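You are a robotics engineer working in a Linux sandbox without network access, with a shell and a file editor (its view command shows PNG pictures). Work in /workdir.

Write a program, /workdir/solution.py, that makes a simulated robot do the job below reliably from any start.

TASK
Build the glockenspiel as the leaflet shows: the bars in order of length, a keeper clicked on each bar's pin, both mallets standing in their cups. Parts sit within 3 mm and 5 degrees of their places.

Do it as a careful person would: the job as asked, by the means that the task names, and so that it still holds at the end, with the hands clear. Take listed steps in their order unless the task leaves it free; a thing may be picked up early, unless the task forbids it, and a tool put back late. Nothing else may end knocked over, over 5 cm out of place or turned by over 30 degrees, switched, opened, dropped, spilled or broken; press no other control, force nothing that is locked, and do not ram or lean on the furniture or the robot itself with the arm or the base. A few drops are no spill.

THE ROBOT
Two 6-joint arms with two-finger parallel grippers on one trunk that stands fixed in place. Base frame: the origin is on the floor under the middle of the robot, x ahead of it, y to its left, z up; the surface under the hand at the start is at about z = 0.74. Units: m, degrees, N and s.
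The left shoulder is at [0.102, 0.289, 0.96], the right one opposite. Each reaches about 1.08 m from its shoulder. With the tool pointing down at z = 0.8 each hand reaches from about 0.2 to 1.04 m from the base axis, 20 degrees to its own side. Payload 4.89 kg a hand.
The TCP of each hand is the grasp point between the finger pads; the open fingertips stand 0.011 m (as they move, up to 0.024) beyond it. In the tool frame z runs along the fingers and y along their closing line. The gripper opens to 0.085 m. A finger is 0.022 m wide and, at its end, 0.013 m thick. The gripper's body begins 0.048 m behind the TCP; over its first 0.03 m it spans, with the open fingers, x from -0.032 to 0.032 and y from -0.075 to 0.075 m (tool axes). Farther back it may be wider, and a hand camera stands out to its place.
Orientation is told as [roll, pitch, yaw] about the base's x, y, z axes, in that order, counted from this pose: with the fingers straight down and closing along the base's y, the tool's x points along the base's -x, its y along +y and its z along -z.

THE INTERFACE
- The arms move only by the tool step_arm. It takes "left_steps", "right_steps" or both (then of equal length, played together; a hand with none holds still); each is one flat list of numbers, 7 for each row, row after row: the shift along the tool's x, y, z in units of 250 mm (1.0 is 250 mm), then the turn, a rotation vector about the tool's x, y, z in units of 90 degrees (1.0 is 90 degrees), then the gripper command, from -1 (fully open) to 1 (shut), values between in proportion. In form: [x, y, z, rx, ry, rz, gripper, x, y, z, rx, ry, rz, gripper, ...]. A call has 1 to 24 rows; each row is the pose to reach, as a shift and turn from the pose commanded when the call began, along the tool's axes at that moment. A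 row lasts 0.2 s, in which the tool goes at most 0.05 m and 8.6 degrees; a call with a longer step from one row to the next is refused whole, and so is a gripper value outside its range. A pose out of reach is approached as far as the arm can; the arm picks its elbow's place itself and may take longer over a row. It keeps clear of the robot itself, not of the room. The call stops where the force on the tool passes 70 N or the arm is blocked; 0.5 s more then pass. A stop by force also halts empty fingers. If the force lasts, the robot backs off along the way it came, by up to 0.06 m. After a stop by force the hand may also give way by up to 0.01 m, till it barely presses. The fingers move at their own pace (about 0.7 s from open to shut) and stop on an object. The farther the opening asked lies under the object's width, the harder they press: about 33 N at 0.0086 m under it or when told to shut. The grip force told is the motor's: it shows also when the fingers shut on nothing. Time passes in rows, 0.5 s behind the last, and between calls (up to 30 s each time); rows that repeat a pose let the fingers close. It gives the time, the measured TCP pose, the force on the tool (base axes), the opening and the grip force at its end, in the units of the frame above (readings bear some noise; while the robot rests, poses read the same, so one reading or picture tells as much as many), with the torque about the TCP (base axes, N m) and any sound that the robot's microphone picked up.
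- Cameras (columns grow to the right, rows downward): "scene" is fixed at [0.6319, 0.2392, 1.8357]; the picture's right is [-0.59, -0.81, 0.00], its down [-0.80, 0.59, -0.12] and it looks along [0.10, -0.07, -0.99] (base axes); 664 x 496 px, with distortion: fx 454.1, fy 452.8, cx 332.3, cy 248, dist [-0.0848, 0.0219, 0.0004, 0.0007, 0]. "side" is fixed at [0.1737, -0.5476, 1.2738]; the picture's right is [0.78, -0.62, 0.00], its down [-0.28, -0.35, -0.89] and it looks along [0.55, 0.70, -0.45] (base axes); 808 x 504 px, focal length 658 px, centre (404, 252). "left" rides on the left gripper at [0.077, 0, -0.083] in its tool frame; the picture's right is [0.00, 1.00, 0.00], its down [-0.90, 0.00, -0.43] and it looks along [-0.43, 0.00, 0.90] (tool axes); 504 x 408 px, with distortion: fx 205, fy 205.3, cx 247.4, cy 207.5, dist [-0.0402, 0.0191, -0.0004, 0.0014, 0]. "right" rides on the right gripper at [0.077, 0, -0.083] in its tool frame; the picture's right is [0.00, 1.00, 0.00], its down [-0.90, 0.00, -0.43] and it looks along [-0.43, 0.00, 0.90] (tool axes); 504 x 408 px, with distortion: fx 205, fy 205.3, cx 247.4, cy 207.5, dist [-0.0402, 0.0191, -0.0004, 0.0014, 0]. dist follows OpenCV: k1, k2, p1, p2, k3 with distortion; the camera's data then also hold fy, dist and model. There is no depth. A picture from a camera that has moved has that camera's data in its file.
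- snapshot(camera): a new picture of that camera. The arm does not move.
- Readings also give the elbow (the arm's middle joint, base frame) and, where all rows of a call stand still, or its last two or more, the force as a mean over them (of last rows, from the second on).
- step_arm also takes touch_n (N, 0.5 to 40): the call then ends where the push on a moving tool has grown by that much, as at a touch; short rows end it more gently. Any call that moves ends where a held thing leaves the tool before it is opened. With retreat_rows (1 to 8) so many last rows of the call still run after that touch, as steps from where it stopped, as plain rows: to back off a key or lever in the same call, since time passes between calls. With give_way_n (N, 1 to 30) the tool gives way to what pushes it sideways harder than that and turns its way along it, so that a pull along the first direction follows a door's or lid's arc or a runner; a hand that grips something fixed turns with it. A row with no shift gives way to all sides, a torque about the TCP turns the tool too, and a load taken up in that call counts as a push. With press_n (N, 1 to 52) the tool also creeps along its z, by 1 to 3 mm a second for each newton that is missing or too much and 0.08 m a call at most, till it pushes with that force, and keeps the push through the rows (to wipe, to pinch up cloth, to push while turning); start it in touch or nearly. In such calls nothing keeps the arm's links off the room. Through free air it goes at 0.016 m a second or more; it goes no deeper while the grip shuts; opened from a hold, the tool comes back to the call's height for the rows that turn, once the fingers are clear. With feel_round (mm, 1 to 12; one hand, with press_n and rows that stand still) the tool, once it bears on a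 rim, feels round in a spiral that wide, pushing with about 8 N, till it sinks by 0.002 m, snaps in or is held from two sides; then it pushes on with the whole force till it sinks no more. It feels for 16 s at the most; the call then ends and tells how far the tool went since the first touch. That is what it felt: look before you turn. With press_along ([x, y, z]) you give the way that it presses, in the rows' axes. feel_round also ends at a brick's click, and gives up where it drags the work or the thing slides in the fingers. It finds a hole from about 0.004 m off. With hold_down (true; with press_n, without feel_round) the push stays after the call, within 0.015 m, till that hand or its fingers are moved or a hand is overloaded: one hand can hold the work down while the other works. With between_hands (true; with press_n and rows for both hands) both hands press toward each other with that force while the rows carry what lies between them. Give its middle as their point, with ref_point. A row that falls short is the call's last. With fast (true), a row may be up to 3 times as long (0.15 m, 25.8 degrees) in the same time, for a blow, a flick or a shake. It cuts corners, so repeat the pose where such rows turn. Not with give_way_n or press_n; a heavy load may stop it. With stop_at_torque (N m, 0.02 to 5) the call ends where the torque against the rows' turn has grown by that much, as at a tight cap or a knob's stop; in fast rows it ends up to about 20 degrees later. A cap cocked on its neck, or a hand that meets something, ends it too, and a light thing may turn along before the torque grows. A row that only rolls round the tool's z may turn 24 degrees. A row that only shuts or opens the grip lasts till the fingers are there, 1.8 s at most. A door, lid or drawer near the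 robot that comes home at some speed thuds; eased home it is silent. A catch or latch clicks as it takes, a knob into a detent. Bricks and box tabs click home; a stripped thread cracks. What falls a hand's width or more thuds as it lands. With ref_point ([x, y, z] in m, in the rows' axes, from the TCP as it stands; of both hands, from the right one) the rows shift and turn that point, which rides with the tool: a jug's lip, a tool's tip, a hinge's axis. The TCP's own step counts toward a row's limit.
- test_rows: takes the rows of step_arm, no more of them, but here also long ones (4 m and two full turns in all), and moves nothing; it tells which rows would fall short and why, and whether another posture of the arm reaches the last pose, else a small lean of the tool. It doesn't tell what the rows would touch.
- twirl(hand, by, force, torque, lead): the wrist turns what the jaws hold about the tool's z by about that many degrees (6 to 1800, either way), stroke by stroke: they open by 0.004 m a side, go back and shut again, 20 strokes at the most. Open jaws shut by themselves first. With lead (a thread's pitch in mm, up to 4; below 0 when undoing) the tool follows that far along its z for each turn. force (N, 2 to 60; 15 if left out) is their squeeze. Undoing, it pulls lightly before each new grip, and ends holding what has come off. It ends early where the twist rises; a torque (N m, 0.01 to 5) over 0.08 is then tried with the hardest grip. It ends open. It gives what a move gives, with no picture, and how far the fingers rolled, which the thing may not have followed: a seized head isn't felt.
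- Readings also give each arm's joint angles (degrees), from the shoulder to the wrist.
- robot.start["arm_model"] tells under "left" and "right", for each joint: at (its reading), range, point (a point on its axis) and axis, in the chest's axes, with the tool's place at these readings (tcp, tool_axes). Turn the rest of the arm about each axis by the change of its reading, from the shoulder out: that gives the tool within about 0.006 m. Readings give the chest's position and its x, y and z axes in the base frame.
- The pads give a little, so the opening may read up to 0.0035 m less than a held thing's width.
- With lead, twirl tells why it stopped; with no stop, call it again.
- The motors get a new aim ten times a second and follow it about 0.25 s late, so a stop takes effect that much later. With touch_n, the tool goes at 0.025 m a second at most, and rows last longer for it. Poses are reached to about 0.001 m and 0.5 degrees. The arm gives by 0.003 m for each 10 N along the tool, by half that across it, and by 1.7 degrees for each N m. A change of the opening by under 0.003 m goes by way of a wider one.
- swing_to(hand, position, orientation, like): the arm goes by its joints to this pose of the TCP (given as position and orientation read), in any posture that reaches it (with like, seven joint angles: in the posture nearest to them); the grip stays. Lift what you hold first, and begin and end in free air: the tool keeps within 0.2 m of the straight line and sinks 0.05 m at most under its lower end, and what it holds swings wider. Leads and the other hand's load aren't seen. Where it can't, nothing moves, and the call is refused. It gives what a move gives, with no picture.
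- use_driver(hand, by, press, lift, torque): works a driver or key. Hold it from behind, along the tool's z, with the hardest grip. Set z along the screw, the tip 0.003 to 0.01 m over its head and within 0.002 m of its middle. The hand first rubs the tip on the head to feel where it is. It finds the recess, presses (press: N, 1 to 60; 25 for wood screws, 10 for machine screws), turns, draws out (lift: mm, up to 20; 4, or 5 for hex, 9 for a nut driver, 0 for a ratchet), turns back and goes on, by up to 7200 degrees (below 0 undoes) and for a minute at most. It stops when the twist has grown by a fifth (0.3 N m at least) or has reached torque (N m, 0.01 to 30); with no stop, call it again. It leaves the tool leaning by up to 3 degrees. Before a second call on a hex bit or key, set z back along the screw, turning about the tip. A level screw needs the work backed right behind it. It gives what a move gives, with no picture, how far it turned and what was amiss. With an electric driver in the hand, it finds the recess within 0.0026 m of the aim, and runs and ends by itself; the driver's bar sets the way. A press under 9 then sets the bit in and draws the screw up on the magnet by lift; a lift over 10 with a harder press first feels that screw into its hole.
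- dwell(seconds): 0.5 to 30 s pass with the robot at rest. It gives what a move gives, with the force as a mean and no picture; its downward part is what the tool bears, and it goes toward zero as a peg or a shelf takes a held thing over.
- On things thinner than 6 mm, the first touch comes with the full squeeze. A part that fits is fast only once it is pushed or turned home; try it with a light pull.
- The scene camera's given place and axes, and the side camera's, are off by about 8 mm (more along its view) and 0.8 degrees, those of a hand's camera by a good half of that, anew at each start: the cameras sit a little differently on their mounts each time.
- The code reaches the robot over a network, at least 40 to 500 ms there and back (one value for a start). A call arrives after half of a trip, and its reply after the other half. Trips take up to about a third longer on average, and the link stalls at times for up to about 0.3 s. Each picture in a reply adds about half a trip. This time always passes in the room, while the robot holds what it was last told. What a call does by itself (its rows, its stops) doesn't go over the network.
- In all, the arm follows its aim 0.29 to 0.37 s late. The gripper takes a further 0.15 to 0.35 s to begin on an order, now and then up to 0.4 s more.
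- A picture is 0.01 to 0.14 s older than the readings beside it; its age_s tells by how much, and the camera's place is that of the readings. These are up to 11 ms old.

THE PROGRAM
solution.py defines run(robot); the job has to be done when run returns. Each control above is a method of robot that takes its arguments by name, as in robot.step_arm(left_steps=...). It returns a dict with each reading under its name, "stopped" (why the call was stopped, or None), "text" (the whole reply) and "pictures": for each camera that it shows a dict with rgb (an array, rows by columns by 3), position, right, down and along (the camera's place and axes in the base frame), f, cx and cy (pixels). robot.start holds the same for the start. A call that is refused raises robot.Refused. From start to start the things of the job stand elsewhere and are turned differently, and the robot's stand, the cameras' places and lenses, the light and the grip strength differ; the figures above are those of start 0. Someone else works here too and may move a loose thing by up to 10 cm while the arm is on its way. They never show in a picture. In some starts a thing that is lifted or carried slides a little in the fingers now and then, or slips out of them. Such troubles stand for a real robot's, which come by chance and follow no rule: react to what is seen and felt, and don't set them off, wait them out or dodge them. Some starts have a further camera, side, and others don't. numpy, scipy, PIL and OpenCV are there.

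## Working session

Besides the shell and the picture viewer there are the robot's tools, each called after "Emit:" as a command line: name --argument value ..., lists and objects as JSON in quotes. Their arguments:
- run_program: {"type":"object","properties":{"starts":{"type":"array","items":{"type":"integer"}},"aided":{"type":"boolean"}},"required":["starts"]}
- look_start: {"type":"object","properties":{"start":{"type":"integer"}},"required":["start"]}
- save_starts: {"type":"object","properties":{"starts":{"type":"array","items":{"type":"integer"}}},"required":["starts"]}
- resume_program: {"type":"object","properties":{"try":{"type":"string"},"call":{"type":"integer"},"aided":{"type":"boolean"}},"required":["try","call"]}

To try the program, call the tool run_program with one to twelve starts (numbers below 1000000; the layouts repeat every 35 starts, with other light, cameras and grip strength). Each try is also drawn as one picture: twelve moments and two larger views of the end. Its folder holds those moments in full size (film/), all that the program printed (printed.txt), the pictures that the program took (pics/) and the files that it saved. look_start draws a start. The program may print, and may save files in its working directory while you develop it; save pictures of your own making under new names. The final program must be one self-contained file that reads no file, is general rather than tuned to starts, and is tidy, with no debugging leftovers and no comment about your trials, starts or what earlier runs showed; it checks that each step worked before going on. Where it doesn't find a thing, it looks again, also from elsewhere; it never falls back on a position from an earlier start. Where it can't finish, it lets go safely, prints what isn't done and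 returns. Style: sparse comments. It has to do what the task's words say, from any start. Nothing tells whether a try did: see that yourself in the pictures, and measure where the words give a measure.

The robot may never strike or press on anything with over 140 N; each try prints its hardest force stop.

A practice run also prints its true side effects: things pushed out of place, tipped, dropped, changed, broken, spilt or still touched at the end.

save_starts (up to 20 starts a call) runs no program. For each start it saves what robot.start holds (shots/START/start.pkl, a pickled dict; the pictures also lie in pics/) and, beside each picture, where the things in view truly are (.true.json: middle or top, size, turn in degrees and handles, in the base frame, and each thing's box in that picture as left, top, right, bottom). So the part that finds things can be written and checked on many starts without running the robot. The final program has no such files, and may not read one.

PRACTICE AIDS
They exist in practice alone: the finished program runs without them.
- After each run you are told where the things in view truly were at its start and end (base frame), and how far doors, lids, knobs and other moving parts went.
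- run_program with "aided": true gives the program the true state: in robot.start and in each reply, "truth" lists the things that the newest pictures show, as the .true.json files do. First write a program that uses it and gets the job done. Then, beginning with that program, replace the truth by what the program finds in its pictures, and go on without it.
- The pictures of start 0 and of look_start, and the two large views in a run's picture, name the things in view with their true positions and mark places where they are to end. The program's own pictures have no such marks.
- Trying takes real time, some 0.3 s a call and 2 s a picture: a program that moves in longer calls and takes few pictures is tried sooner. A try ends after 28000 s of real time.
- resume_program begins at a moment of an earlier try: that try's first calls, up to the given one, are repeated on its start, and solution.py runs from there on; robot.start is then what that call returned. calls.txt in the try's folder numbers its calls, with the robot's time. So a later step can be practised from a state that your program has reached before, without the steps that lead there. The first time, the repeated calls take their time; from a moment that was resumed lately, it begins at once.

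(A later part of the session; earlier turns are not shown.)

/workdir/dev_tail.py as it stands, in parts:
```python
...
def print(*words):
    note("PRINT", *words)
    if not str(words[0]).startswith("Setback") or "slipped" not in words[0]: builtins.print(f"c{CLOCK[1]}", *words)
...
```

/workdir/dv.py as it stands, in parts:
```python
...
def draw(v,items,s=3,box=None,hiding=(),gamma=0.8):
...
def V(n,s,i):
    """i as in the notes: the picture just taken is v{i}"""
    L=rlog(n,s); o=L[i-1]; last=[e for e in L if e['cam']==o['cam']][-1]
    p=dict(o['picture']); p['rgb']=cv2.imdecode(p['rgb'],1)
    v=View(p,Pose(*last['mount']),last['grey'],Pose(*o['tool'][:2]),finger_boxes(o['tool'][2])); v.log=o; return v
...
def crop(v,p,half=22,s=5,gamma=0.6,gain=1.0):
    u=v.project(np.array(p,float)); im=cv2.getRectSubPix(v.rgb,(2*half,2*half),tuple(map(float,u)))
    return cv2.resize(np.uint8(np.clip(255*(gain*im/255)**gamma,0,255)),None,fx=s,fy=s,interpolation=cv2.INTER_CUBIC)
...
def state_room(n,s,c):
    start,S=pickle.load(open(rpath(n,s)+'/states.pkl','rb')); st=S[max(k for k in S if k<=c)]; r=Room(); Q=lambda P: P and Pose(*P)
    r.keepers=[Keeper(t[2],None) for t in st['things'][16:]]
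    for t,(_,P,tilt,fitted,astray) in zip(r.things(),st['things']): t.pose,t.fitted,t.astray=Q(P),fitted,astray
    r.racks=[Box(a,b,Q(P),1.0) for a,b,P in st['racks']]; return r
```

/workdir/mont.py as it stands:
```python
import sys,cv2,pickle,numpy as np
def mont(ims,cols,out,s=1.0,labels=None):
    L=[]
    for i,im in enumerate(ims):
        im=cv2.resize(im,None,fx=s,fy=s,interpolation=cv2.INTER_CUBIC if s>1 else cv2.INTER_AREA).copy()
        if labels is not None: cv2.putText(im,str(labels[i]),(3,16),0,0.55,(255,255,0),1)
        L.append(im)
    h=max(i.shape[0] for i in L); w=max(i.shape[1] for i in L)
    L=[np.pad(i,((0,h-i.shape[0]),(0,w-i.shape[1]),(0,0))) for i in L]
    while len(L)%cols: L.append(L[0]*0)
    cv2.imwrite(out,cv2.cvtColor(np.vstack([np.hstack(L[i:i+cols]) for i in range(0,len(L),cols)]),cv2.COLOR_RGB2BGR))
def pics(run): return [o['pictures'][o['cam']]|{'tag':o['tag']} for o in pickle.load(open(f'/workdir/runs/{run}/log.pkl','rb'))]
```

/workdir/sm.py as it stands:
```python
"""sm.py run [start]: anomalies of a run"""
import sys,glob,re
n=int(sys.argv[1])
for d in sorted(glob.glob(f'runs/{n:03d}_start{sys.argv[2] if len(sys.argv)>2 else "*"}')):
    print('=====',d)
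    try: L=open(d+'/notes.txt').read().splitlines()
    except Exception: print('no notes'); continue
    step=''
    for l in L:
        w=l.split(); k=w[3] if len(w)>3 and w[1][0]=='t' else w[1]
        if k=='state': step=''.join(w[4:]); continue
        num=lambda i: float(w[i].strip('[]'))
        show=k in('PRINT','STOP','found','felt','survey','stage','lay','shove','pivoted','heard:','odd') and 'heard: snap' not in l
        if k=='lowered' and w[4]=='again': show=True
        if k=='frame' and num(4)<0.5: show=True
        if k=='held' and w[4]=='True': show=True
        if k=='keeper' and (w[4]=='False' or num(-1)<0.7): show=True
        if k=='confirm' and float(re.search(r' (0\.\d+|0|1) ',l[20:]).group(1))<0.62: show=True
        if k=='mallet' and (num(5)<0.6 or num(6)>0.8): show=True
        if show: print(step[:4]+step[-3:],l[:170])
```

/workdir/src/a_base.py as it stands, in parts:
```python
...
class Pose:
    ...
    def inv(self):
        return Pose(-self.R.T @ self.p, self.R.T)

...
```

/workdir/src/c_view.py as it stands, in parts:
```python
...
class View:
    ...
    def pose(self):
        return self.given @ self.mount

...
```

View /workdir/my/a.png

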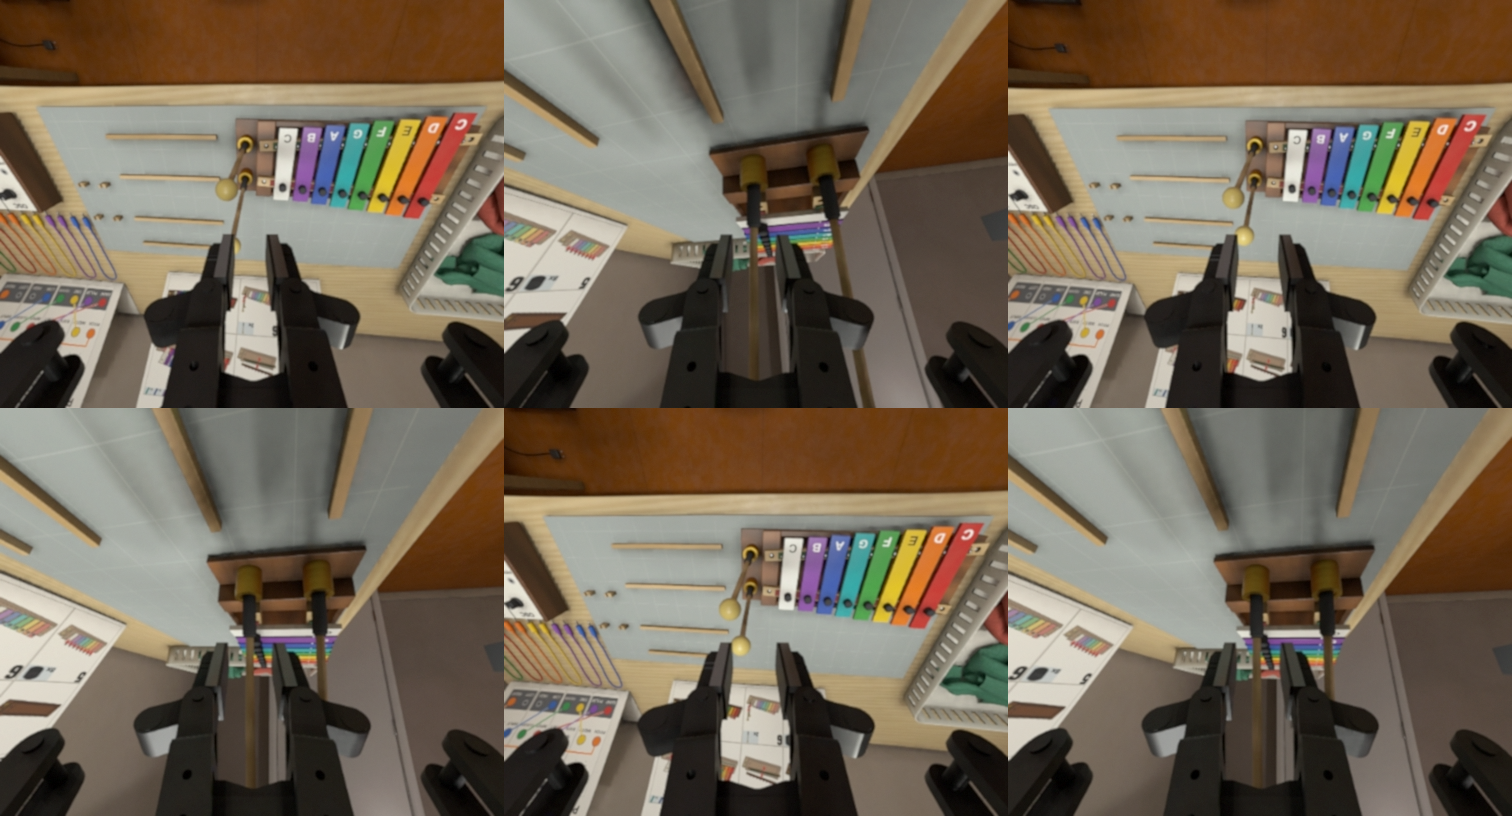

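```bash
cd /workdir && python3 sm.py 29 23 | cut -c1-200 | uniq -f3 -c | head -40; grep -n "fingers missed" -B8 -A8 runs/029_start23/notes.txt | cut -c1-220
```

```text
      1 ===== runs/029_start23
      1  c35 t76 v16 survey [[basket 1.28]] 8
      1 clic[3] c239 t485 v64 stage left 37.95 <[929.6 305.3 766.8] [-0.  0.  0.]v> <[796.9 124.7 779.3] [-0.  0.  0.]v>
      1 clic[3] c253 t516 v67 stage left 18.71 <[801.4 123.5 780.3] [180. -10.   0.]v> <[846.9 142.8 775.1] [90. 61.  0.]v>
      1 clic[4] c286 t600 v74 stage left 18.79 <[545.5 147.3 768.3] [ -0. -10.   0.]v> <[846.9 142.8 775.1] [90. 61.  0.]v>
      1 clic[5] c324 t690 v82 PRINT Setback: the fingers missed the keeper.
      1 clic[5] c328 t699 v84 keeper True <[741.  390.  766.4] [-53.2   0.    0. ]> [[0.42 135 -53] [0.39 135 -14] [0.37 45 127] [0.35 0 0]] 0.6857
      1 clic[5] c328 t699 v84 stage left 68.93 <[754.5 393.6 786. ] [15. 45.  0.]v> <[788.9 124.7 783.8] [-0.  0.  0.]v>
      1 clic[5] c328 t699 v84 PRINT Setback: the left hand does not reach [0.8  0.41 0.83].
      1 clic[5] c332 t716 v86 PRINT Setback: the left hand does not reach [0.79 0.38 0.82].
      1 clic[5] c337 t736 v88 PRINT Setback: the left hand does not reach [0.79 0.38 0.82].
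      1 clic[5] c341 t752 v90 PRINT Setback: the left hand does not reach [0.79 0.38 0.83].
      1 clic[7] c380 t842 v100 PRINT Setback: the left hand does not reach [0.79 0.4  0.82].
      1 clic[7] c384 t860 v102 PRINT Setback: the left hand does not reach [0.79 0.4  0.82].
      1 clic[7] c389 t878 v104 PRINT Setback: the left hand does not reach [0.79 0.4  0.82].
      1 clic[7] c393 t895 v106 keeper True <[741.9 388.8 761. ] [0. 0. 0.]> [[0.55 0 0] [0.46 45 131] [0.43 135 -54] [0.39 135 -11]] 0.6897
      1 clic[7] c393 t895 v106 PRINT Setback: the left hand does not reach [0.79 0.4  0.82].
      1 clic[7] c434 t989 v124 keeper False <[706.2 177.7 763.5] [0. 0. 0.]> [[0.19 90 -178] [0.11 90 -130] [0.09 135 -134] [0.07 90 47]] 0.2147
      1 clic[7] c438 t998 v126 keeper False <[598.4 198.1 763.5] [0. 0. 0.]> [[0.21 90 89] [0.2 90 -41] [0.19 90 37] [0.18 45 47]] 0.2893
      1 clic[7] c442 t1009 v128 PRINT Setback: the left hand does not reach [0.79 0.38 0.82].
      1 clic[7] c446 t1022 v130 keeper True <[742.2 388.7 758. ] [0. 0. 0.]> [[0.59 0 0] [0.43 45 128] [0.41 135 -84] [0.4 135 36]] 0.6851
      1 clic[7] c446 t1022 v130 PRINT Setback: the left hand does not reach [0.79 0.38 0.82].
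      1 clic[7] c450 t1038 v132 PRINT Setback: the left hand does not reach [0.79 0.38 0.82].
      1 clic[7] c455 t1057 v134 PRINT Setback: the left hand does not reach [0.79 0.4  0.82].
      1 clic[7] c459 t1072 v136 keeper False <[742.1 388.8 758. ] [0. 0. 0.]> [[0.48 0 0] [0.4 135 -12] [0.38 45 130] [0.37 135 -50]] 0.5886
      1 clic[7] c481 t1121 v146 keeper False <[707.1 193.  763.5] [0. 0. 0.]> [[0.18 90 -132] [0.16 0 0] [0.15 135 42] [0.14 45 88]] 0.2412
      1 clic[7] c486 t1134 v148 PRINT Setback: the left hand does not reach [0.79 0.4  0.82].
      1 clic[7] c490 t1152 v150 PRINT Setback: the left hand does not reach [0.79 0.38 0.83].
      1 clic[7] c495 t1172 v152 PRINT Setback: the left hand does not reach [0.79 0.4  0.82].
      1 clic[7] c500 t1192 v154 PRINT Setback: the left hand does not reach [0.79 0.4  0.82].
      1 inspt[] c541 t1286 v163 PRINT Not done: click a keeper on the white bar.
166-c309 t653 v79 frame 0.7588 421 [-0.07  0.24  0.23]
167-c310 t655 v79 steady [0.59 0.09 8.74]
168-c311 heard: snap
169-c311 t658 v79 lowered [-0.01  0.09 -1.46] [1.3 0.4 2.2]
170-c313 t661 v79 state click_keeper [5]
171-c317 t670 v81 keeper True <[742.4 388.9 761.2] [0. 0. 0.]> [[0.6 0 0] [0.43 135 -11] [0.42 135 -53] [0.39 45 37]] 0.7045
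172-c317 t670 v81 plan keeper left 19.93 <[750.8 388.9 784.3] [-0. 20.  0.]v> <[690.7 248.7 833.7] [90. 20.  0.]v>
173-c319 t680 v82 pre keeper 0.8387 <[0.5 0.  0. ] [0. 0. 0.]>
174:c324 t690 v82 PRINT Setback: the fingers missed the keeper.
175-c324 t690 v82 state click_keeper [5]
176-c328 t699 v84 keeper True <[741.  390.  766.4] [-53.2   0.    0. ]> [[0.42 135 -53] [0.39 135 -14] [0.37 45 127] [0.35 0 0]] 0.6857
177-c328 t699 v84 stage left 68.93 <[754.5 393.6 786. ] [15. 45.  0.]v> <[788.9 124.7 783.8] [-0.  0.  0.]v>
178-c328 t699 v84 PRINT Setback: the left hand does not reach [0.8  0.41 0.83].
179-c328 t699 v84 state click_keeper [5]
180-c332 t716 v86 keeper True <[742.1 388.7 758. ] [0. 0. 0.]> [[0.64 0 0] [0.42 180 0] [0.41 45 -84] [0.4 90 90]] 0.8063
181-c332 t716 v86 plan keeper left 24.64 <[753.2 385.7 779.4] [-15.  45.  -0.]v> <[690.7 251.8 832. ] [90. 45.  0.]v>
182-c332 t716 v86 PRINT Setback: the left hand does not reach [0.79 0.38 0.82].
```

```bash
cd /workdir && python3 sm.py 29 21 | cut -c1-200 | head -50; python3 sm.py 29 53 | cut -c1-200 | head -50
```

```text
===== runs/029_start21
 c36 t77 v16 survey [[basket 0.7] [leaflet 1.3] [green rail 1.39]] 8
lay_[5] c143 STOP stopped in row 15 (left hand): the held thing left the tool; the commanded pose is now the
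lay_[5] c143 t287 v40 PRINT Setback: the blue bar slipped out.
lay_[5] c156 t315 v46 found blue bar 0 <[756.1 128.1 771.8] [ 2.  -4.2  0.3]> 0.9307 [0.716 nan 0 nan]
clic[6] c308 t610 v84 PRINT Setback: the keeper is not where it was.
clic[6] c312 t619 v86 keeper False <[872.2 555.  758. ] [0. 0. 0.]> [[0.06 90 45] [0.06 90 180] [0.05 90 -44] [0.05 90 136]] 0.079
clic[6] c327 t650 v90 felt [ 0.12  0.01 -2.8 ] stopped in row 2 (left hand): it sank and bears again, or is held from two sides; the commanded pose is now the measured one
clic[7] c338 t674 v93 PRINT Setback: the fingers met something at the keeper.
clic[7] c347 t694 v96 PRINT Setback: the fingers met something at the keeper.
clic[7] c352 STOP stopped in row 4 (left hand): the held thing left the tool; the commanded pose is now the 
clic[7] c352 t707 v98 PRINT Setback: the left hand was stopped on its way.
clic[7] c361 t730 v101 PRINT Setback: the fingers met something at the keeper.
clic[7] c370 t752 v104 PRINT Setback: the fingers met something at the keeper.
clic[7] c379 t775 v107 PRINT Setback: the fingers met something at the keeper.
clic[7] c392 t810 v110 PRINT Setback: the keeper is stuck.
clic[7] c396 t819 v112 keeper False <[927.5 564.9 746. ] [0. 0. 0.]> [[0.37 180 0] [0.36 0 0] [0.34 90 -90] [0.34 90 -136]] 0.5681
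clic[7] c400 t830 v114 keeper False <[926.6 563.9 746. ] [0. 0. 0.]> [[0.44 0 0] [0.32 45 -128] [0.3 90 51] [0.29 90 176]] 0.5995
clic[7] c401 STOP stopped in row 3 (left hand): the held thing left the tool; the commanded pose is now the 
clic[7] c401 t832 v114 PRINT Setback: the left hand was stopped on its way.
clic[7] c405 t840 v116 keeper False <[912.8 605.8 746. ] [0. 0. 0.]> [[0.23 90 -68] [0.21 90 -71] [0.19 90 115] [0.18 90 179]] 0.2576
clic[7] c406 STOP stopped in row 4 (left hand): the held thing left the tool; the commanded pose is now the 
clic[7] c406 t842 v116 PRINT Setback: the left hand was stopped on its way.
clic[7] c410 t851 v118 keeper False <[851.9 590.4 746. ] [0. 0. 0.]> [[0.22 90 132] [0.22 90 -177] [0.22 0 0] [0.21 90 -47]] 0.2233
clic[7] c414 t861 v120 keeper False <[773.6 600.  746. ] [0. 0. 0.]> [[0.17 90 -2] [0.14 90 -180] [0.13 90 -94] [0.13 90 42]] 0.1787
clic[7] c415 STOP stopped in row 3 (left hand): the held thing left the tool; the commanded pose is now the 
clic[7] c456 t948 v138 keeper True <[704.8 271.5 758.5] [-92.8   0.    0. ]> [[0.64 90 -93] [0.6 135 -88] [0.55 90 87] [0.45 45 90]] 0.6667
clic[7] c456 t948 v138 PRINT Setback: no hand gets at a keeper.
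clic[7] c460 t964 v140 keeper False <[598.5 270.1 763.6] [0. 0. 0.]> [[0.08 90 136] [0.08 90 -88] [0.08 90 91] [0.07 180 0]] 0.1219
clic[7] c464 t970 v142 keeper False <[597.8 384.4 779. ] [0. 0. 0.]> [[0.15 90 85] [0.13 90 -1] [0.12 90 -37] [0.12 90 -95]] 0.1769
clic[7] c487 t1018 v152 keeper False <[705.6 266.9 763.6] [0. 0. 0.]> [[0.14 90 -46] [0.1 90 46] [0.1 90 137] [0.08 90 -136]] 0.1486
clic[7] c492 t1034 v154 keeper False <[ 805.  -101.5  758. ] [0. 0. 0.]> [[0.44 45 -134] [0.38 90 141] [0.33 45 -90] [0.33 135 49]] 0.6839
clic[7] c515 t1085 v164 keeper False <[705.2 269.8 763.6] [0. 0. 0.]> [[0.18 90 47] [0.17 45 -89] [0.16 135 1] [0.15 90 -133]] 0.229
clic[7] c519 t1094 v166 keeper False <[598.  310.7 775.1] [0. 0. 0.]> [[0.08 90 179] [0.08 90 135] [0.08 0 0] [0.06 90 -90]] 0.08674
clic[7] c525 t1111 v168 keeper False <[ 804.  -100.6  758. ] [0. 0. 0.]> [[0.38 0 0] [0.38 90 49] [0.37 180 0] [0.33 90 -41]] 0.4286
clic[7] c530 t1121 v170 keeper False <[ 717.5 -150.3  758. ] [0. 0. 0.]> [[0.61 90 90] [0.49 135 -84] [0.43 90 -9] [0.41 45 90]] 0.6955
clic[7] c534 t1131 v172 keeper False <[ 815.  -205.2  746. ] [0. 0. 0.]> [[0.37 90 2] [0.34 90 -179] [0.27 90 -94] [0.26 90 94]] 0.403
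clic[7] c538 STOP stopped in row 3 (left hand): the held thing left the tool; the commanded pose is now the 
clic[7] c538 t1143 v173 PRINT Setback: the left hand was stopped on its way.
clic[7] c541 STOP stopped in row 3 (left hand): the held thing left the tool; the commanded pose is now the 
clic[7] c541 t1147 v174 PRINT Setback: the left hand was stopped on its way.
inspt[] c580 t1230 v183 PRINT Not done: click a keeper on the white bar.
===== runs/029_start53
 c35 t69 v16 survey [] 8
moun[0] c37 t86 v17 PRINT Setback: the red rail is not where it was.
moun[0] c43 t96 v20 found red rail 0 <[769.  197.4 752. ] [-90.4   0.    0. ]> 0.8965 
clic[1] c226 t409 v62 felt [ 0.16  0.99 -1.81] stopped in row 2 (left hand): it sank and bears again, or is held from two sides; the commanded pose is now the measured one
clic[2] c243 t440 v66 felt [ 0.15  0.77 -1.9 ] stopped in row 2 (left hand): it sank and bears again, or is held from two sides; the commanded pose is now the measured one
clic[3] c249 t452 v68 stage left 27.34 <[923.6  84.3 769.1] [ -0. -20.   0.]v> <[813.2 123.9 778.8] [90. 45.  0.]v>
clic[3] c263 t485 v71 stage left 42.87 <[808.9 109.7 778.8] [-0.  0.  0.]v> <[813.2 121.4 775.1] [90. 61.  0.]v>
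clic[3] c277 t542 v74 stage left 17.06 <[814.6 117.6 780.3] [-90. -10.   0.]v> <[813.2 123.2 775.1] [90. 61.  0.]v>
clic[3] c293 t584 v77 stage left 42.86 <[809.5 107.9 778.8] [-0.  0.  0.]v> <[813.2 121.4 775.1] [90. 61.  0.]v>
clic[3] c308 t646 v80 stage left 16.64 <[814.2 100.1 780.3] [ 90. -10.  -0.]v> <[813.2 123.2 775.1] [90. 61. -0.]v>
clic[4] c341 t716 v87 keeper True <[929.3 347.6 746.5] [179.5   0.    0. ]> [[0.64 90 179] [0.61 90 1] [0.37 45 25] [0.34 135 -163]] 0.6866
clic[4] c341 t716 v87 stage left 23.46 <[929.3 347.6 766.8] [-0.  0.  0.]v> <[795.2 147.4 775.1] [-90.  61.   0.]v>
clic[4] c356 t749 v90 stage left 43.49 <[790.7 162.2 778.8] [-0.  0.  0.]v> <[795.2 148.9 775.1] [-90.  61.   0.]v>
clic[4] c372 t811 v93 stage left 18.03 <[793.1 170.1 780.3] [-90. -10.   0.]v> <[795.2 147.1 775.1] [-90.  61.   0.]v>
clic[6] c420 t913 v104 stage left 41.78 <[928.6 412.1 769.6] [-0.  0. 10.]v> <[798.2 165.1 783.5] [-0.  0.  0.]v>
clic[6] c425 t929 v105 PRINT Setback: the fingers met something at the keeper.
clic[6] c430 t940 v107 stage left 55.86 <[928.7 412.  769.6] [-0.  0. 10.]v> <[798.2 165.1 783.5] [-0.  0.  0.]v>
clic[6] c435 t956 v108 PRINT Setback: the fingers met something at the keeper.
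clic[6] c439 t964 v110 stage left 71.15 <[929.6 411.9 769.6] [-0.  0. 10.]v> <[799.7 165.1 783.5] [-0.  0.  0.]v>
stan[1] c511 t1106 v125 lowered again 0.001699 [ 2.1 -0.4  4. ]
inspt[] c521 t1126 v128 PRINT The glockenspiel is built.
```

```bash
cd /workdir && sed -n '/^c30[0-9] /,/^c39[0-9] /p' runs/029_start21/notes.txt | cut -c1-200 | tail -52; cat > t21.py <<'E'
exec(open('dv.py').read())
r=state_room(29,21,338)
print(r.mat.pose,r.basket.pose)
ims=[]
for i in (91,92,93,96,110,113):
    v=V(29,21,i); ims.append(draw(v,[(r.basket.shape,r.basket.pose),(r.mat.shape,r.mat.pose)],s=1,gamma=0.7))
mont(ims,3,'my/a.png',1.0)
E
python3 t21.py
```

```text
c300 t593 v81 lowered [-0.21  0.45 -1.39] [0.  0.4 3.4]
c302 t596 v81 state click_keeper [6]
c306 t605 v83 keeper True <[872.2 555.  758. ] [0. 0. 0.]> [[0.6 0 0] [0.43 90 -45] [0.42 90 46] [0.4 180 0]] 0.8507
c306 t605 v83 plan keeper left 0.1669 <[872.2 555.  778.8] [-0.  0.  0.]v> <[688.8 307.3 831.9] [90.  0.  0.]v>
c308 t610 v84 PRINT Setback: the keeper is not where it was.
c308 t610 v84 state click_keeper [6]
c312 t619 v86 keeper False <[872.2 555.  758. ] [0. 0. 0.]> [[0.06 90 45] [0.06 90 180] [0.05 90 -44] [0.05 90 136]] 0.079
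c316 t628 v88 keeper True <[790.1 510.8 758. ] [0. 0. 0.]> [[0.56 0 0] [0.44 90 45] [0.42 90 -42] [0.41 90 -138]] 0.7761
c316 t628 v88 plan keeper left 0.1669 <[790.1 510.8 778.8] [-0.  0.  0.]v> <[688.8 307.3 831.9] [90.  0.  0.]v>
c318 t632 v89 pre keeper 0.7143 <[ 0.8 -0.1  0. ] [0. 0. 0.]>
c321 t637 v89 took 0.0128 <[ 0.  -0.   0.2] [ 0.  -0.2 -0. ]>
c324 t644 v90 frame 0.7596 473 [ 0.37  0.19 -0.49]
c325 t646 v90 steady [ 0.12 -0.39  9.  ]
c326 t648 v90 lowered [0.32 0.11 3.3 ] [-1.1  1.3  0.5]
c327 heard: snap
c327 t650 v90 felt [ 0.12  0.01 -2.8 ] stopped in row 2 (left hand): it sank and bears again, or is held from two sides; the commanded pose is now the measured one
c329 t654 v90 state click_keeper [7]
c333 t664 v92 keeper True <[926.6 564.9 746. ] [0. 0. 0.]> [[0.56 0 0] [0.47 90 -41] [0.44 90 44] [0.43 45 -127]] 0.8657
c333 t664 v92 plan keeper left 0.1669 <[926.6 564.9 766.8] [-0.  0.  0.]v> <[686.9 274.5 831.4] [90.  0.  0.]v>
c335 t669 v93 pre keeper 0.8857 <[ 0.7 -0.2  0. ] [0. 0. 0.]>
c338 t674 v93 PRINT Setback: the fingers met something at the keeper.
c338 t674 v93 state click_keeper [7]
c342 t684 v95 keeper True <[926.8 564.8 746. ] [0. 0. 0.]> [[0.61 0 0] [0.47 90 45] [0.45 90 -43] [0.42 90 -137]] 0.9104
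c342 t684 v95 plan keeper left 3.166 <[930.2 566.8 766.8] [30.  0.  0.]v> <[686.9 278.5 831.4] [90.  0.  0.]v>
c344 t689 v96 pre keeper 0.9143 <[0.7 0.2 0. ] [0. 0. 0.]>
c347 t694 v96 PRINT Setback: the fingers met something at the keeper.
c347 t694 v96 state click_keeper [7]
c351 t703 v98 keeper True <[926.9 564.8 746. ] [0. 0. 0.]> [[0.63 0 0] [0.43 90 1] [0.43 90 90] [0.42 180 0]] 0.8254
c351 t703 v98 plan keeper left 10.68 <[921.7 564.8 769. ] [ -0. -30.  -0.]v> <[686.9 269.3 833.6] [ 90. -30.   0.]v>
c352 STOP stopped in row 4 (left hand): the held thing left the tool; the commanded pose is now the 
c352 t707 v98 PRINT Setback: the left hand was stopped on its way.
c352 t707 v98 state click_keeper [7]
c356 t718 v100 keeper True <[926.6 564.9 746. ] [0. 0. 0.]> [[0.56 0 0] [0.41 90 -6] [0.37 90 -81] [0.37 90 175]] 0.7742
c356 t718 v100 plan keeper left 10.68 <[921.4 564.9 769. ] [ -0. -30.  -0.]v> <[686.9 269.3 833.6] [ 90. -30.   0.]v>
c358 t726 v101 pre keeper 0.5429 <[ 0.1 -0.2  0. ] [0. 0. 0.]>
c361 t730 v101 PRINT Setback: the fingers met something at the keeper.
c361 t730 v101 state click_keeper [7]
c365 t741 v103 keeper True <[926.7 564.8 746. ] [0. 0. 0.]> [[0.61 0 0] [0.46 90 48] [0.44 90 -42] [0.41 180 0]] 0.8507
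c365 t741 v103 plan keeper left 15.17 <[926.7 564.8 766.8] [-0.  0.  0.]v> <[686.9 274.5 831.4] [90.  0.  0.]v>
c367 t747 v104 pre keeper 0.9143 <[0.6 0.  0. ] [0. 0. 0.]>
c370 t752 v104 PRINT Setback: the fingers met something at the keeper.
c370 t752 v104 state click_keeper [7]
c374 t761 v106 keeper True <[927.4 563.7 746. ] [0. 0. 0.]> [[0.61 0 0] [0.51 90 -44] [0.47 90 134] [0.45 90 44]] 0.8955
c374 t761 v106 plan keeper left 18.17 <[930.8 565.7 766.8] [30.  0.  0.]v> <[686.9 278.5 831.4] [90.  0.  0.]v>
c376 t769 v107 pre keeper 0.9143 <[-0.1  1.2  0. ] [0. 0. 0.]>
c379 t775 v107 PRINT Setback: the fingers met something at the keeper.
c379 t775 v107 state click_keeper [7]
c383 t784 v109 keeper True <[926.8 562.8 746. ] [0. 0. 0.]> [[0.63 0 0] [0.44 180 0] [0.34 90 94] [0.34 90 -90]] 0.7554
c383 t784 v109 plan keeper left 25.68 <[921.6 562.8 769. ] [ -0. -30.  -0.]v> <[686.9 269.3 833.6] [ 90. -30.   0.]v>
c385 t795 v110 pre keeper 0.527 <[ 0.6 -0.3  0. ] [0. 0. 0.]>
c388 t804 v110 took 0.0157 <[ 0.2 -0.  -1.9] [-0.   0.3 -0. ]>
c392 t810 v110 PRINT Setback: the keeper is stuck.
<[739.3 194.6 752. ] [-0.  0.  0.]> NoneTraceback (most recent call last):
  File "/workdir/t21.py", line 6, in <module>
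    v=V(29,21,i); ims.append(draw(v,[(r.basket.shape,r.basket.pose),(r.mat.shape,r.mat.pose)],s=1,gamma=0.7))
                             ~~~~^^^^^^^^^^^^^^^^^^^^^^^^^^^^^^^^^^^^^^^^^^^^^^^^^^^^^^^^^^^^^^^^^^^^^^^^^^^
  File "<string>", line 23, in draw
  File "/workdir/src/d_fit.py", line 170, in __init__
    local = view.pose.inv() @ pose
            ~~~~~~~~~~~~~~~~^~~~~~
  File "/workdir/src/a_base.py", line 68, in __matmul__
    return Pose(self.R @ other.p + self.p, self.R @ other.R)
                         ^^^^^^^
AttributeError: 'NoneType' object has no attribute 'p'
```

View /workdir/my/a.png

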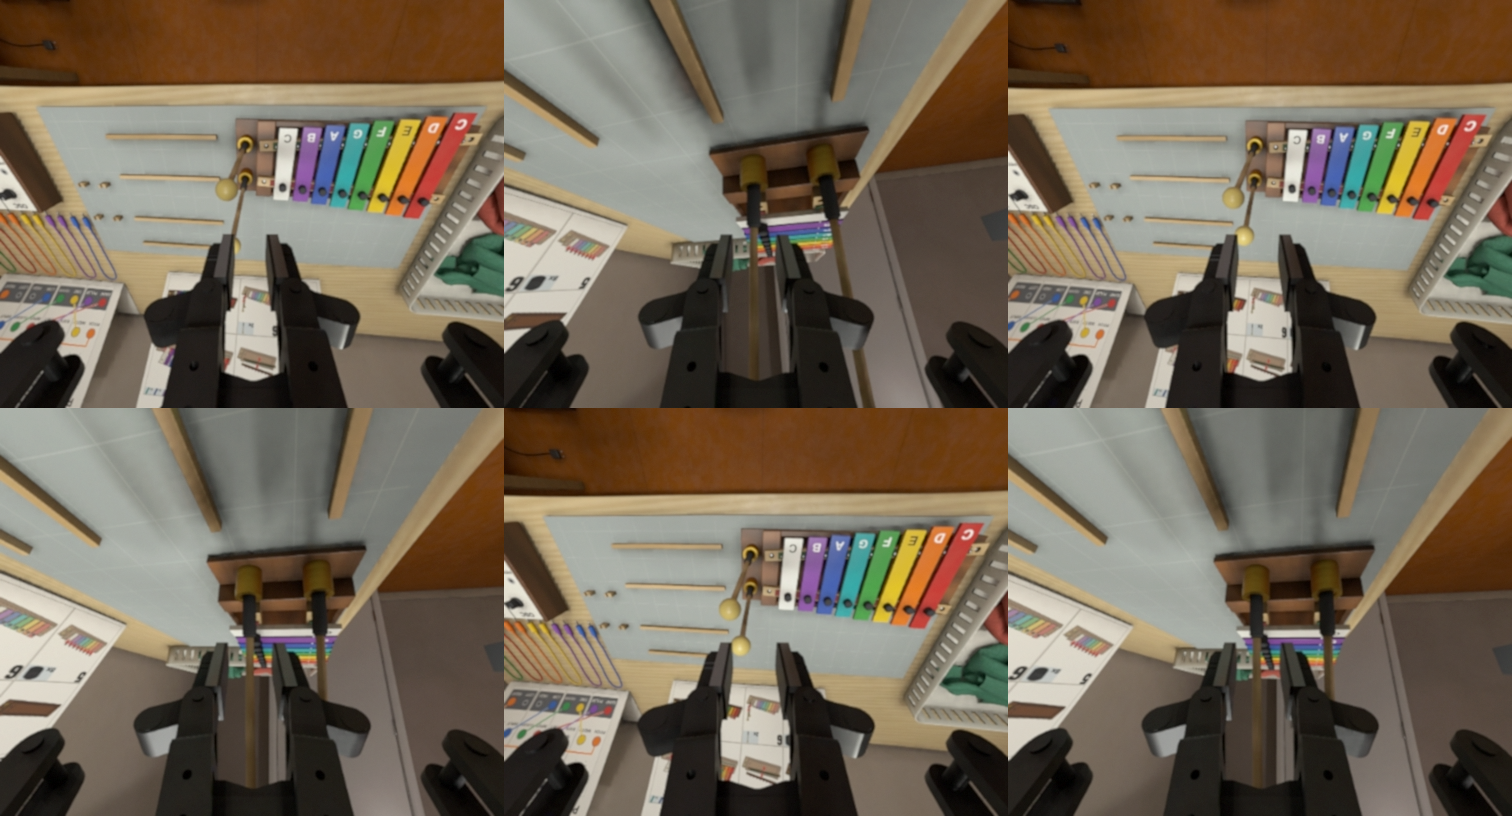

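```bash
cd /workdir && cat > t21.py <<'E'
exec(open('dv.py').read())
r=state_room(29,21,338)
print(r.mat.pose,r.basket.pose)
ims=[]
for i in (9,10,11,12,91,93):
    v=V(29,21,i); ims.append(draw(v,[(r.mat.shape,r.mat.pose)],s=1,gamma=0.8))
mont(ims,3,'my/a.png',1.0)
for d in sorted(glob.glob('runs/02[79]_start*')):
    n,s=int(d[5:8]),int(d.split('start')[1]); r=state_room(n,s,60)
    print(n,s,r.mat.pose, r.basket.pose and r.mat.pose.inv()@r.basket.pose, r.leaflet.pose and r.mat.pose.inv()@r.leaflet.pose,[l for l in open(d+'/notes.txt') if 'survey' in l][0].strip()[12:])
E
python3 t21.py; cat t15.py
```

```text
<[739.3 194.6 752. ] [-0.  0.  0.]> None
27 10 <[740.6  -4.7 752. ] [-0.1  0.   0. ]> <[ 48.4 548.2 -12. ] [-0.1  0.   0. ]> <[235.4 -60.8 -12. ] [1.7 0.  0. ]> survey [[basket 1.3]] 8
27 11 <[739.4  96.3 752. ] [-0.  0.  0.]> <[ 44.5 546.9 -12. ] [0.2 0.  0. ]> <[258.4  -8.7 -12. ] [3.5 0.  0. ]> survey [[basket 1.18]] 9
27 12 <[790.5 195.2 752. ] [0. 0. 0.]> <[ 50.9 528.9 -12. ] [0.1 0.  0. ]> <[231.3 -29.7 -12. ] [3.4 0.  0. ]> survey [[basket 1.07]] 8
27 13 <[739.6  95.5 752. ] [0. 0. 0.]> <[ 44.9 547.3 -12. ] [-0.  0.  0.]> <[249.3  -6.7 -12. ] [1.6 0.  0. ]> survey [[basket 1.26]] 8
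27 14 <[739.   94.4 752. ] [0. 0. 0.]> <[ 45.  548.6 -12. ] [-0.1  0.   0. ]> <[233.5  27.5 -12. ] [-2.2  0.   0. ]> survey [[basket 1.25]] 10
27 15 <[740.4 143.4 752. ] [-0.  0.  0.]> <[ 45.4 548.7 -12. ] [0. 0. 0.]> <[259.2   8.5 -12. ] [7.2 0.  0. ]> survey [[basket 0.93]] 8
27 18 <[740.7  45.1 752. ] [-0.1  0.   0. ]> <[ 46.3 549.5 -12. ] [-0.  0.  0.]> <[250.  -47.9 -12. ] [-0.4  0.   0. ]> survey [] 8
27 19 <[739.1  95.3 752. ] [0. 0. 0.]> <[ 45.2 549.4 -12. ] [0. 0. 0.]> <[263.5  -4.  -12. ] [2.6 0.  0. ]> survey [[basket 1.24]] 8
27 4 <[740.2  -4.4 752. ] [-0.  0.  0.]> <[ 44.9 548.8 -12. ] [0.1 0.  0. ]> <[252.  -48.3 -12. ] [-1.9  0.   0. ]> survey [[basket 1.35]] 8
27 5 <[739.9  43.7 752. ] [-0.  0.  0.]> <[ 45.  548.7 -12. ] [0. 0. 0.]> <[216.3 -27.1 -12. ] [0.9 0.  0. ]> survey [[basket 1.37]] 8
29 20 <[739.4  93.7 752. ] [0.1 0.  0. ]> <[ 45.7 549.3 -12. ] [0. 0. 0.]> <[279.   39.9 -12. ] [-3.1  0.   0. ]> survey [[basket 1.24]] 8
29 21 <[739.3 194.6 752. ] [-0.  0.  0.]> None <[258.4  55.  -12. ] [1.5 0.  0. ]> survey [[basket 0.7] [leaflet 1.3] [green rail 1.39]] 8
29 22 <[738.9  95.6 752. ] [0. 0. 0.]> <[ 47.3 549.6 -12. ] [0. 0. 0.]> <[252.   42.5 -12. ] [4.2 0.  0. ]> survey [[basket 1.31]] 8
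29 23 <[738.8  94.8 752. ] [-0.  0.  0.]> <[ 46.  549.4 -12. ] [0.1 0.  0. ]> <[227.6 -37.7 -12. ] [1.8 0.  0. ]> survey [[basket 1.28]] 8
29 24 <[789.2  94.5 752. ] [0. 0. 0.]> <[ 52.9 549.4 -12. ] [0.1 0.  0. ]> <[265.6  87.  -12. ] [1.6 0.  0. ]> survey [[basket 1.27]] 8
29 25 <[739.1  95.6 752. ] [0. 0. 0.]> <[ 47.3 549.5 -12. ] [0.1 0.  0. ]> <[244.4 -61.  -12. ] [-1.8  0.   0. ]> survey [[basket 1.21]] 9
29 26 <[741.1  45.3 752. ] [-0.  0.  0.]> <[ 47.7 549.7 -12. ] [0. 0. 0.]> <[253.3  44.7 -12. ] [-5.4  0.   0. ]> survey [] 7
29 28 <[739.2  45.8 752. ] [0. 0. 0.]> <[ 47.3 549.9 -12. ] [-0.1  0.   0. ]> <[248.3  35.4 -12. ] [1.2 0.  0. ]> survey [] 8
29 29 <[738.8 144.7 752. ] [0. 0. 0.]> <[ 47.7 549.5 -12. ] [0. 0. 0.]> <[248.9  -3.7 -12. ] [4.7 0.  0. ]> survey [[basket 1.03]] 8
29 46 <[741.1  94.6 752. ] [0. 0. 0.]> <[ 45.7 549.6 -12. ] [-0.  0.  0.]> <[258.3  -8.  -12. ] [3.5 0.  0. ]> survey [[basket 1.32]] 8
29 48 <[739.6  96.  752. ] [-0.1  0.   0. ]> <[ 46.5 549.9 -12. ] [0.1 0.  0. ]> <[249.6  -7.2 -12. ] [1.6 0.  0. ]> survey [[basket 1.29]] 8
29 53 <[741.1  45.1 752. ] [-0.  0.  0.]> <[ 49.9 550.2 -12. ] [0. 0. 0.]> <[250.3 -48.2 -12. ] [-0.4  0.   0. ]> survey [] 8
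from dv import *
from dv import _L
import multiprocessing as mp
def job(a):
    n,s=a; L=rlog(n,s); r=room_at(n,s,20); old=r.basket.pose; r.basket.pose=r.leaflet.pose=None
    idx=[i for i in range(18) if L[i]['cam']=='right'][:4]+[i for i in range(18) if L[i]['cam']=='left'][:4]
    vs=[V(n,s,i+1) for i in idx]; r.locate_furniture(vs); _L.clear()
    return n,s,round(r.basket.value,2),r.basket.pose and (r.mat.pose.inv()@r.basket.pose),round(r.leaflet.value,2),round(r.mat.value,2)
A=[(int(d[5:8]),int(d.split('start')[1])) for d in sorted(glob.glob('runs/02[127]_start*')) if __import__('os').path.exists(d+'/log.pkl')]
with mp.Pool(2) as P:
    for o in P.imap(job,A): print(*o)
```

View /workdir/my/a.png

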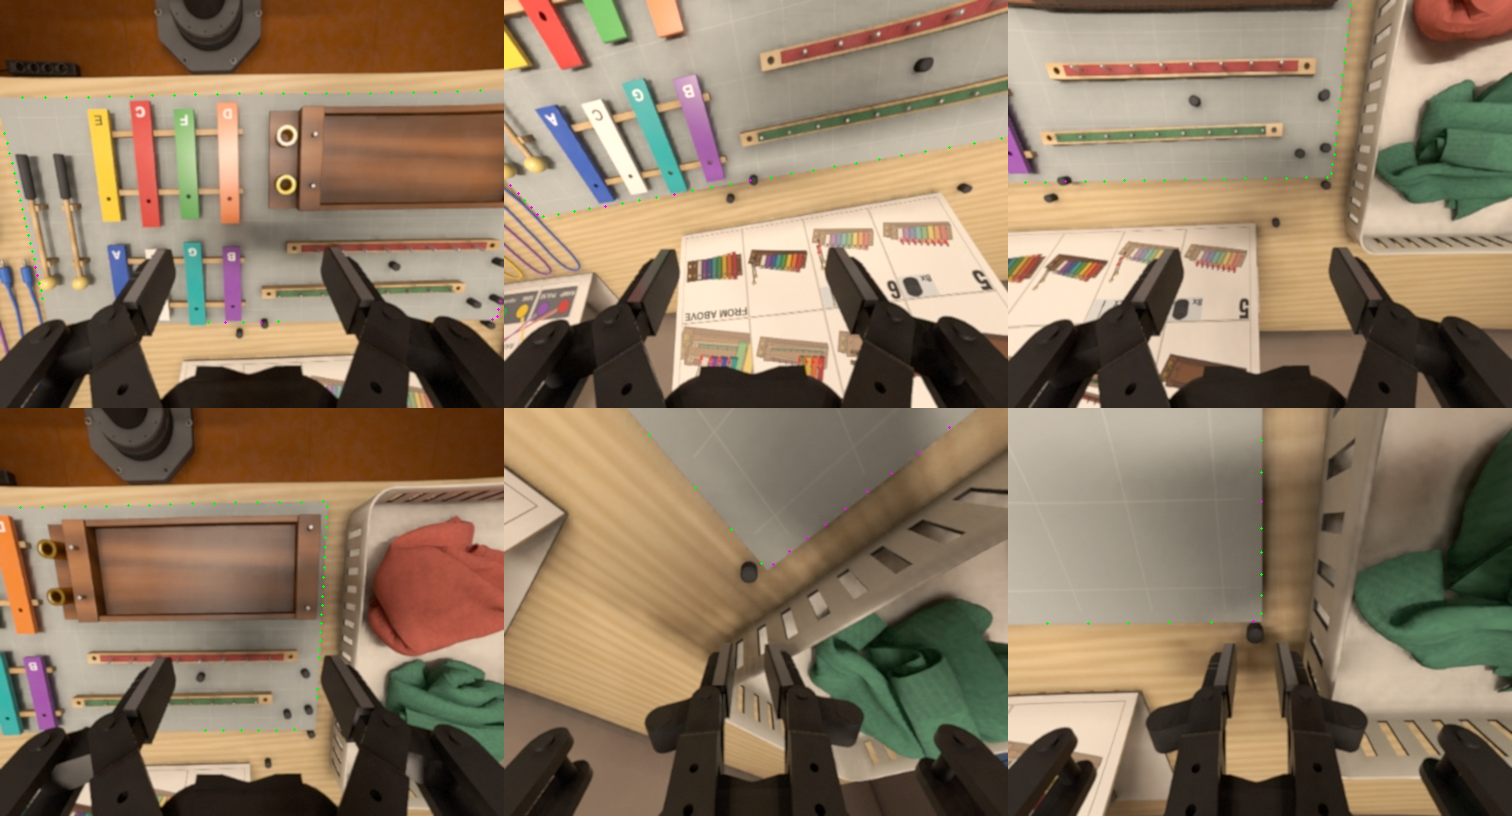

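```bash
cd /workdir && grep -E "keeper (True|False)|pre keeper|PRINT|plan keeper|stage|drag" runs/029_start46/notes.txt | sed -n '/not where/,$p' | head -12 | cut -c1-170; cat > t21.py <<'E'
exec(open('dv.py').read())
ims=[]
for i in (80,81,82,83,84): ims.append(crop(V(29,23,i),[0.742,0.389,0.758],50,3))
import re
ls=[l for l in open('runs/029_start46/notes.txt') if 'not where' in l]
i=int(ls[0].split()[2][1:]); print(i)
for k in (i-2,i-1,i,i+3,i+6): ims.append(crop(V(29,46,k),[0.820,0.484,0.746],50,3))
mont(ims,5,'my/a.png',1.0)
E
python3 t21.py
```

```text
c308 t566 v82 PRINT Setback: the keeper is not where it was.
c312 t574 v84 keeper True <[821.3 481.5 746. ] [0. 0. 0.]> [[0.71 180 0] [0.51 90 45] [0.51 0 0] [0.5 90 -138]] 0.7956
c312 t574 v84 stage left 57.07 <[821.3 472.1 768.1] [ 90. -40.   0.]v> <[809.5 124.6 780.5] [ 0. 20. -0.]v>
c315 t587 v85 PRINT Setback: the keeper is not where it was.
c319 t594 v87 keeper True <[821.3 481.6 746. ] [0. 0. 0.]> [[0.72 180 0] [0.52 0 0] [0.51 90 2] [0.51 90 -174]] 0.8689
c319 t594 v87 stage left 57.27 <[821.3 472.2 768.1] [ 90. -40.   0.]v> <[809.5 124.6 780.5] [ 0. 20. -0.]v>
c322 t605 v88 PRINT Setback: the keeper is not where it was.
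c326 t615 v90 keeper True <[821.  481.7 746. ] [0. 0. 0.]> [[0.78 180 0] [0.58 0 0] [0.5 90 10] [0.49 90 -169]] 0.9552
c326 t615 v90 stage left 58.03 <[821.  472.3 768.1] [ 90. -40.   0.]v> <[809.5 124.6 780.5] [ 0. 20. -0.]v>
c329 t629 v91 PRINT Setback: the keeper is not where it was.
c333 t638 v93 keeper True <[821.2 481.6 746. ] [0. 0. 0.]> [[0.68 180 0] [0.48 0 0] [0.45 90 38] [0.45 90 -141]] 0.7917
c333 t638 v93 stage left 57.48 <[821.2 472.2 768.1] [ 90. -40.   0.]v> <[809.5 124.6 780.5] [ 0. 20. -0.]v>
82
```

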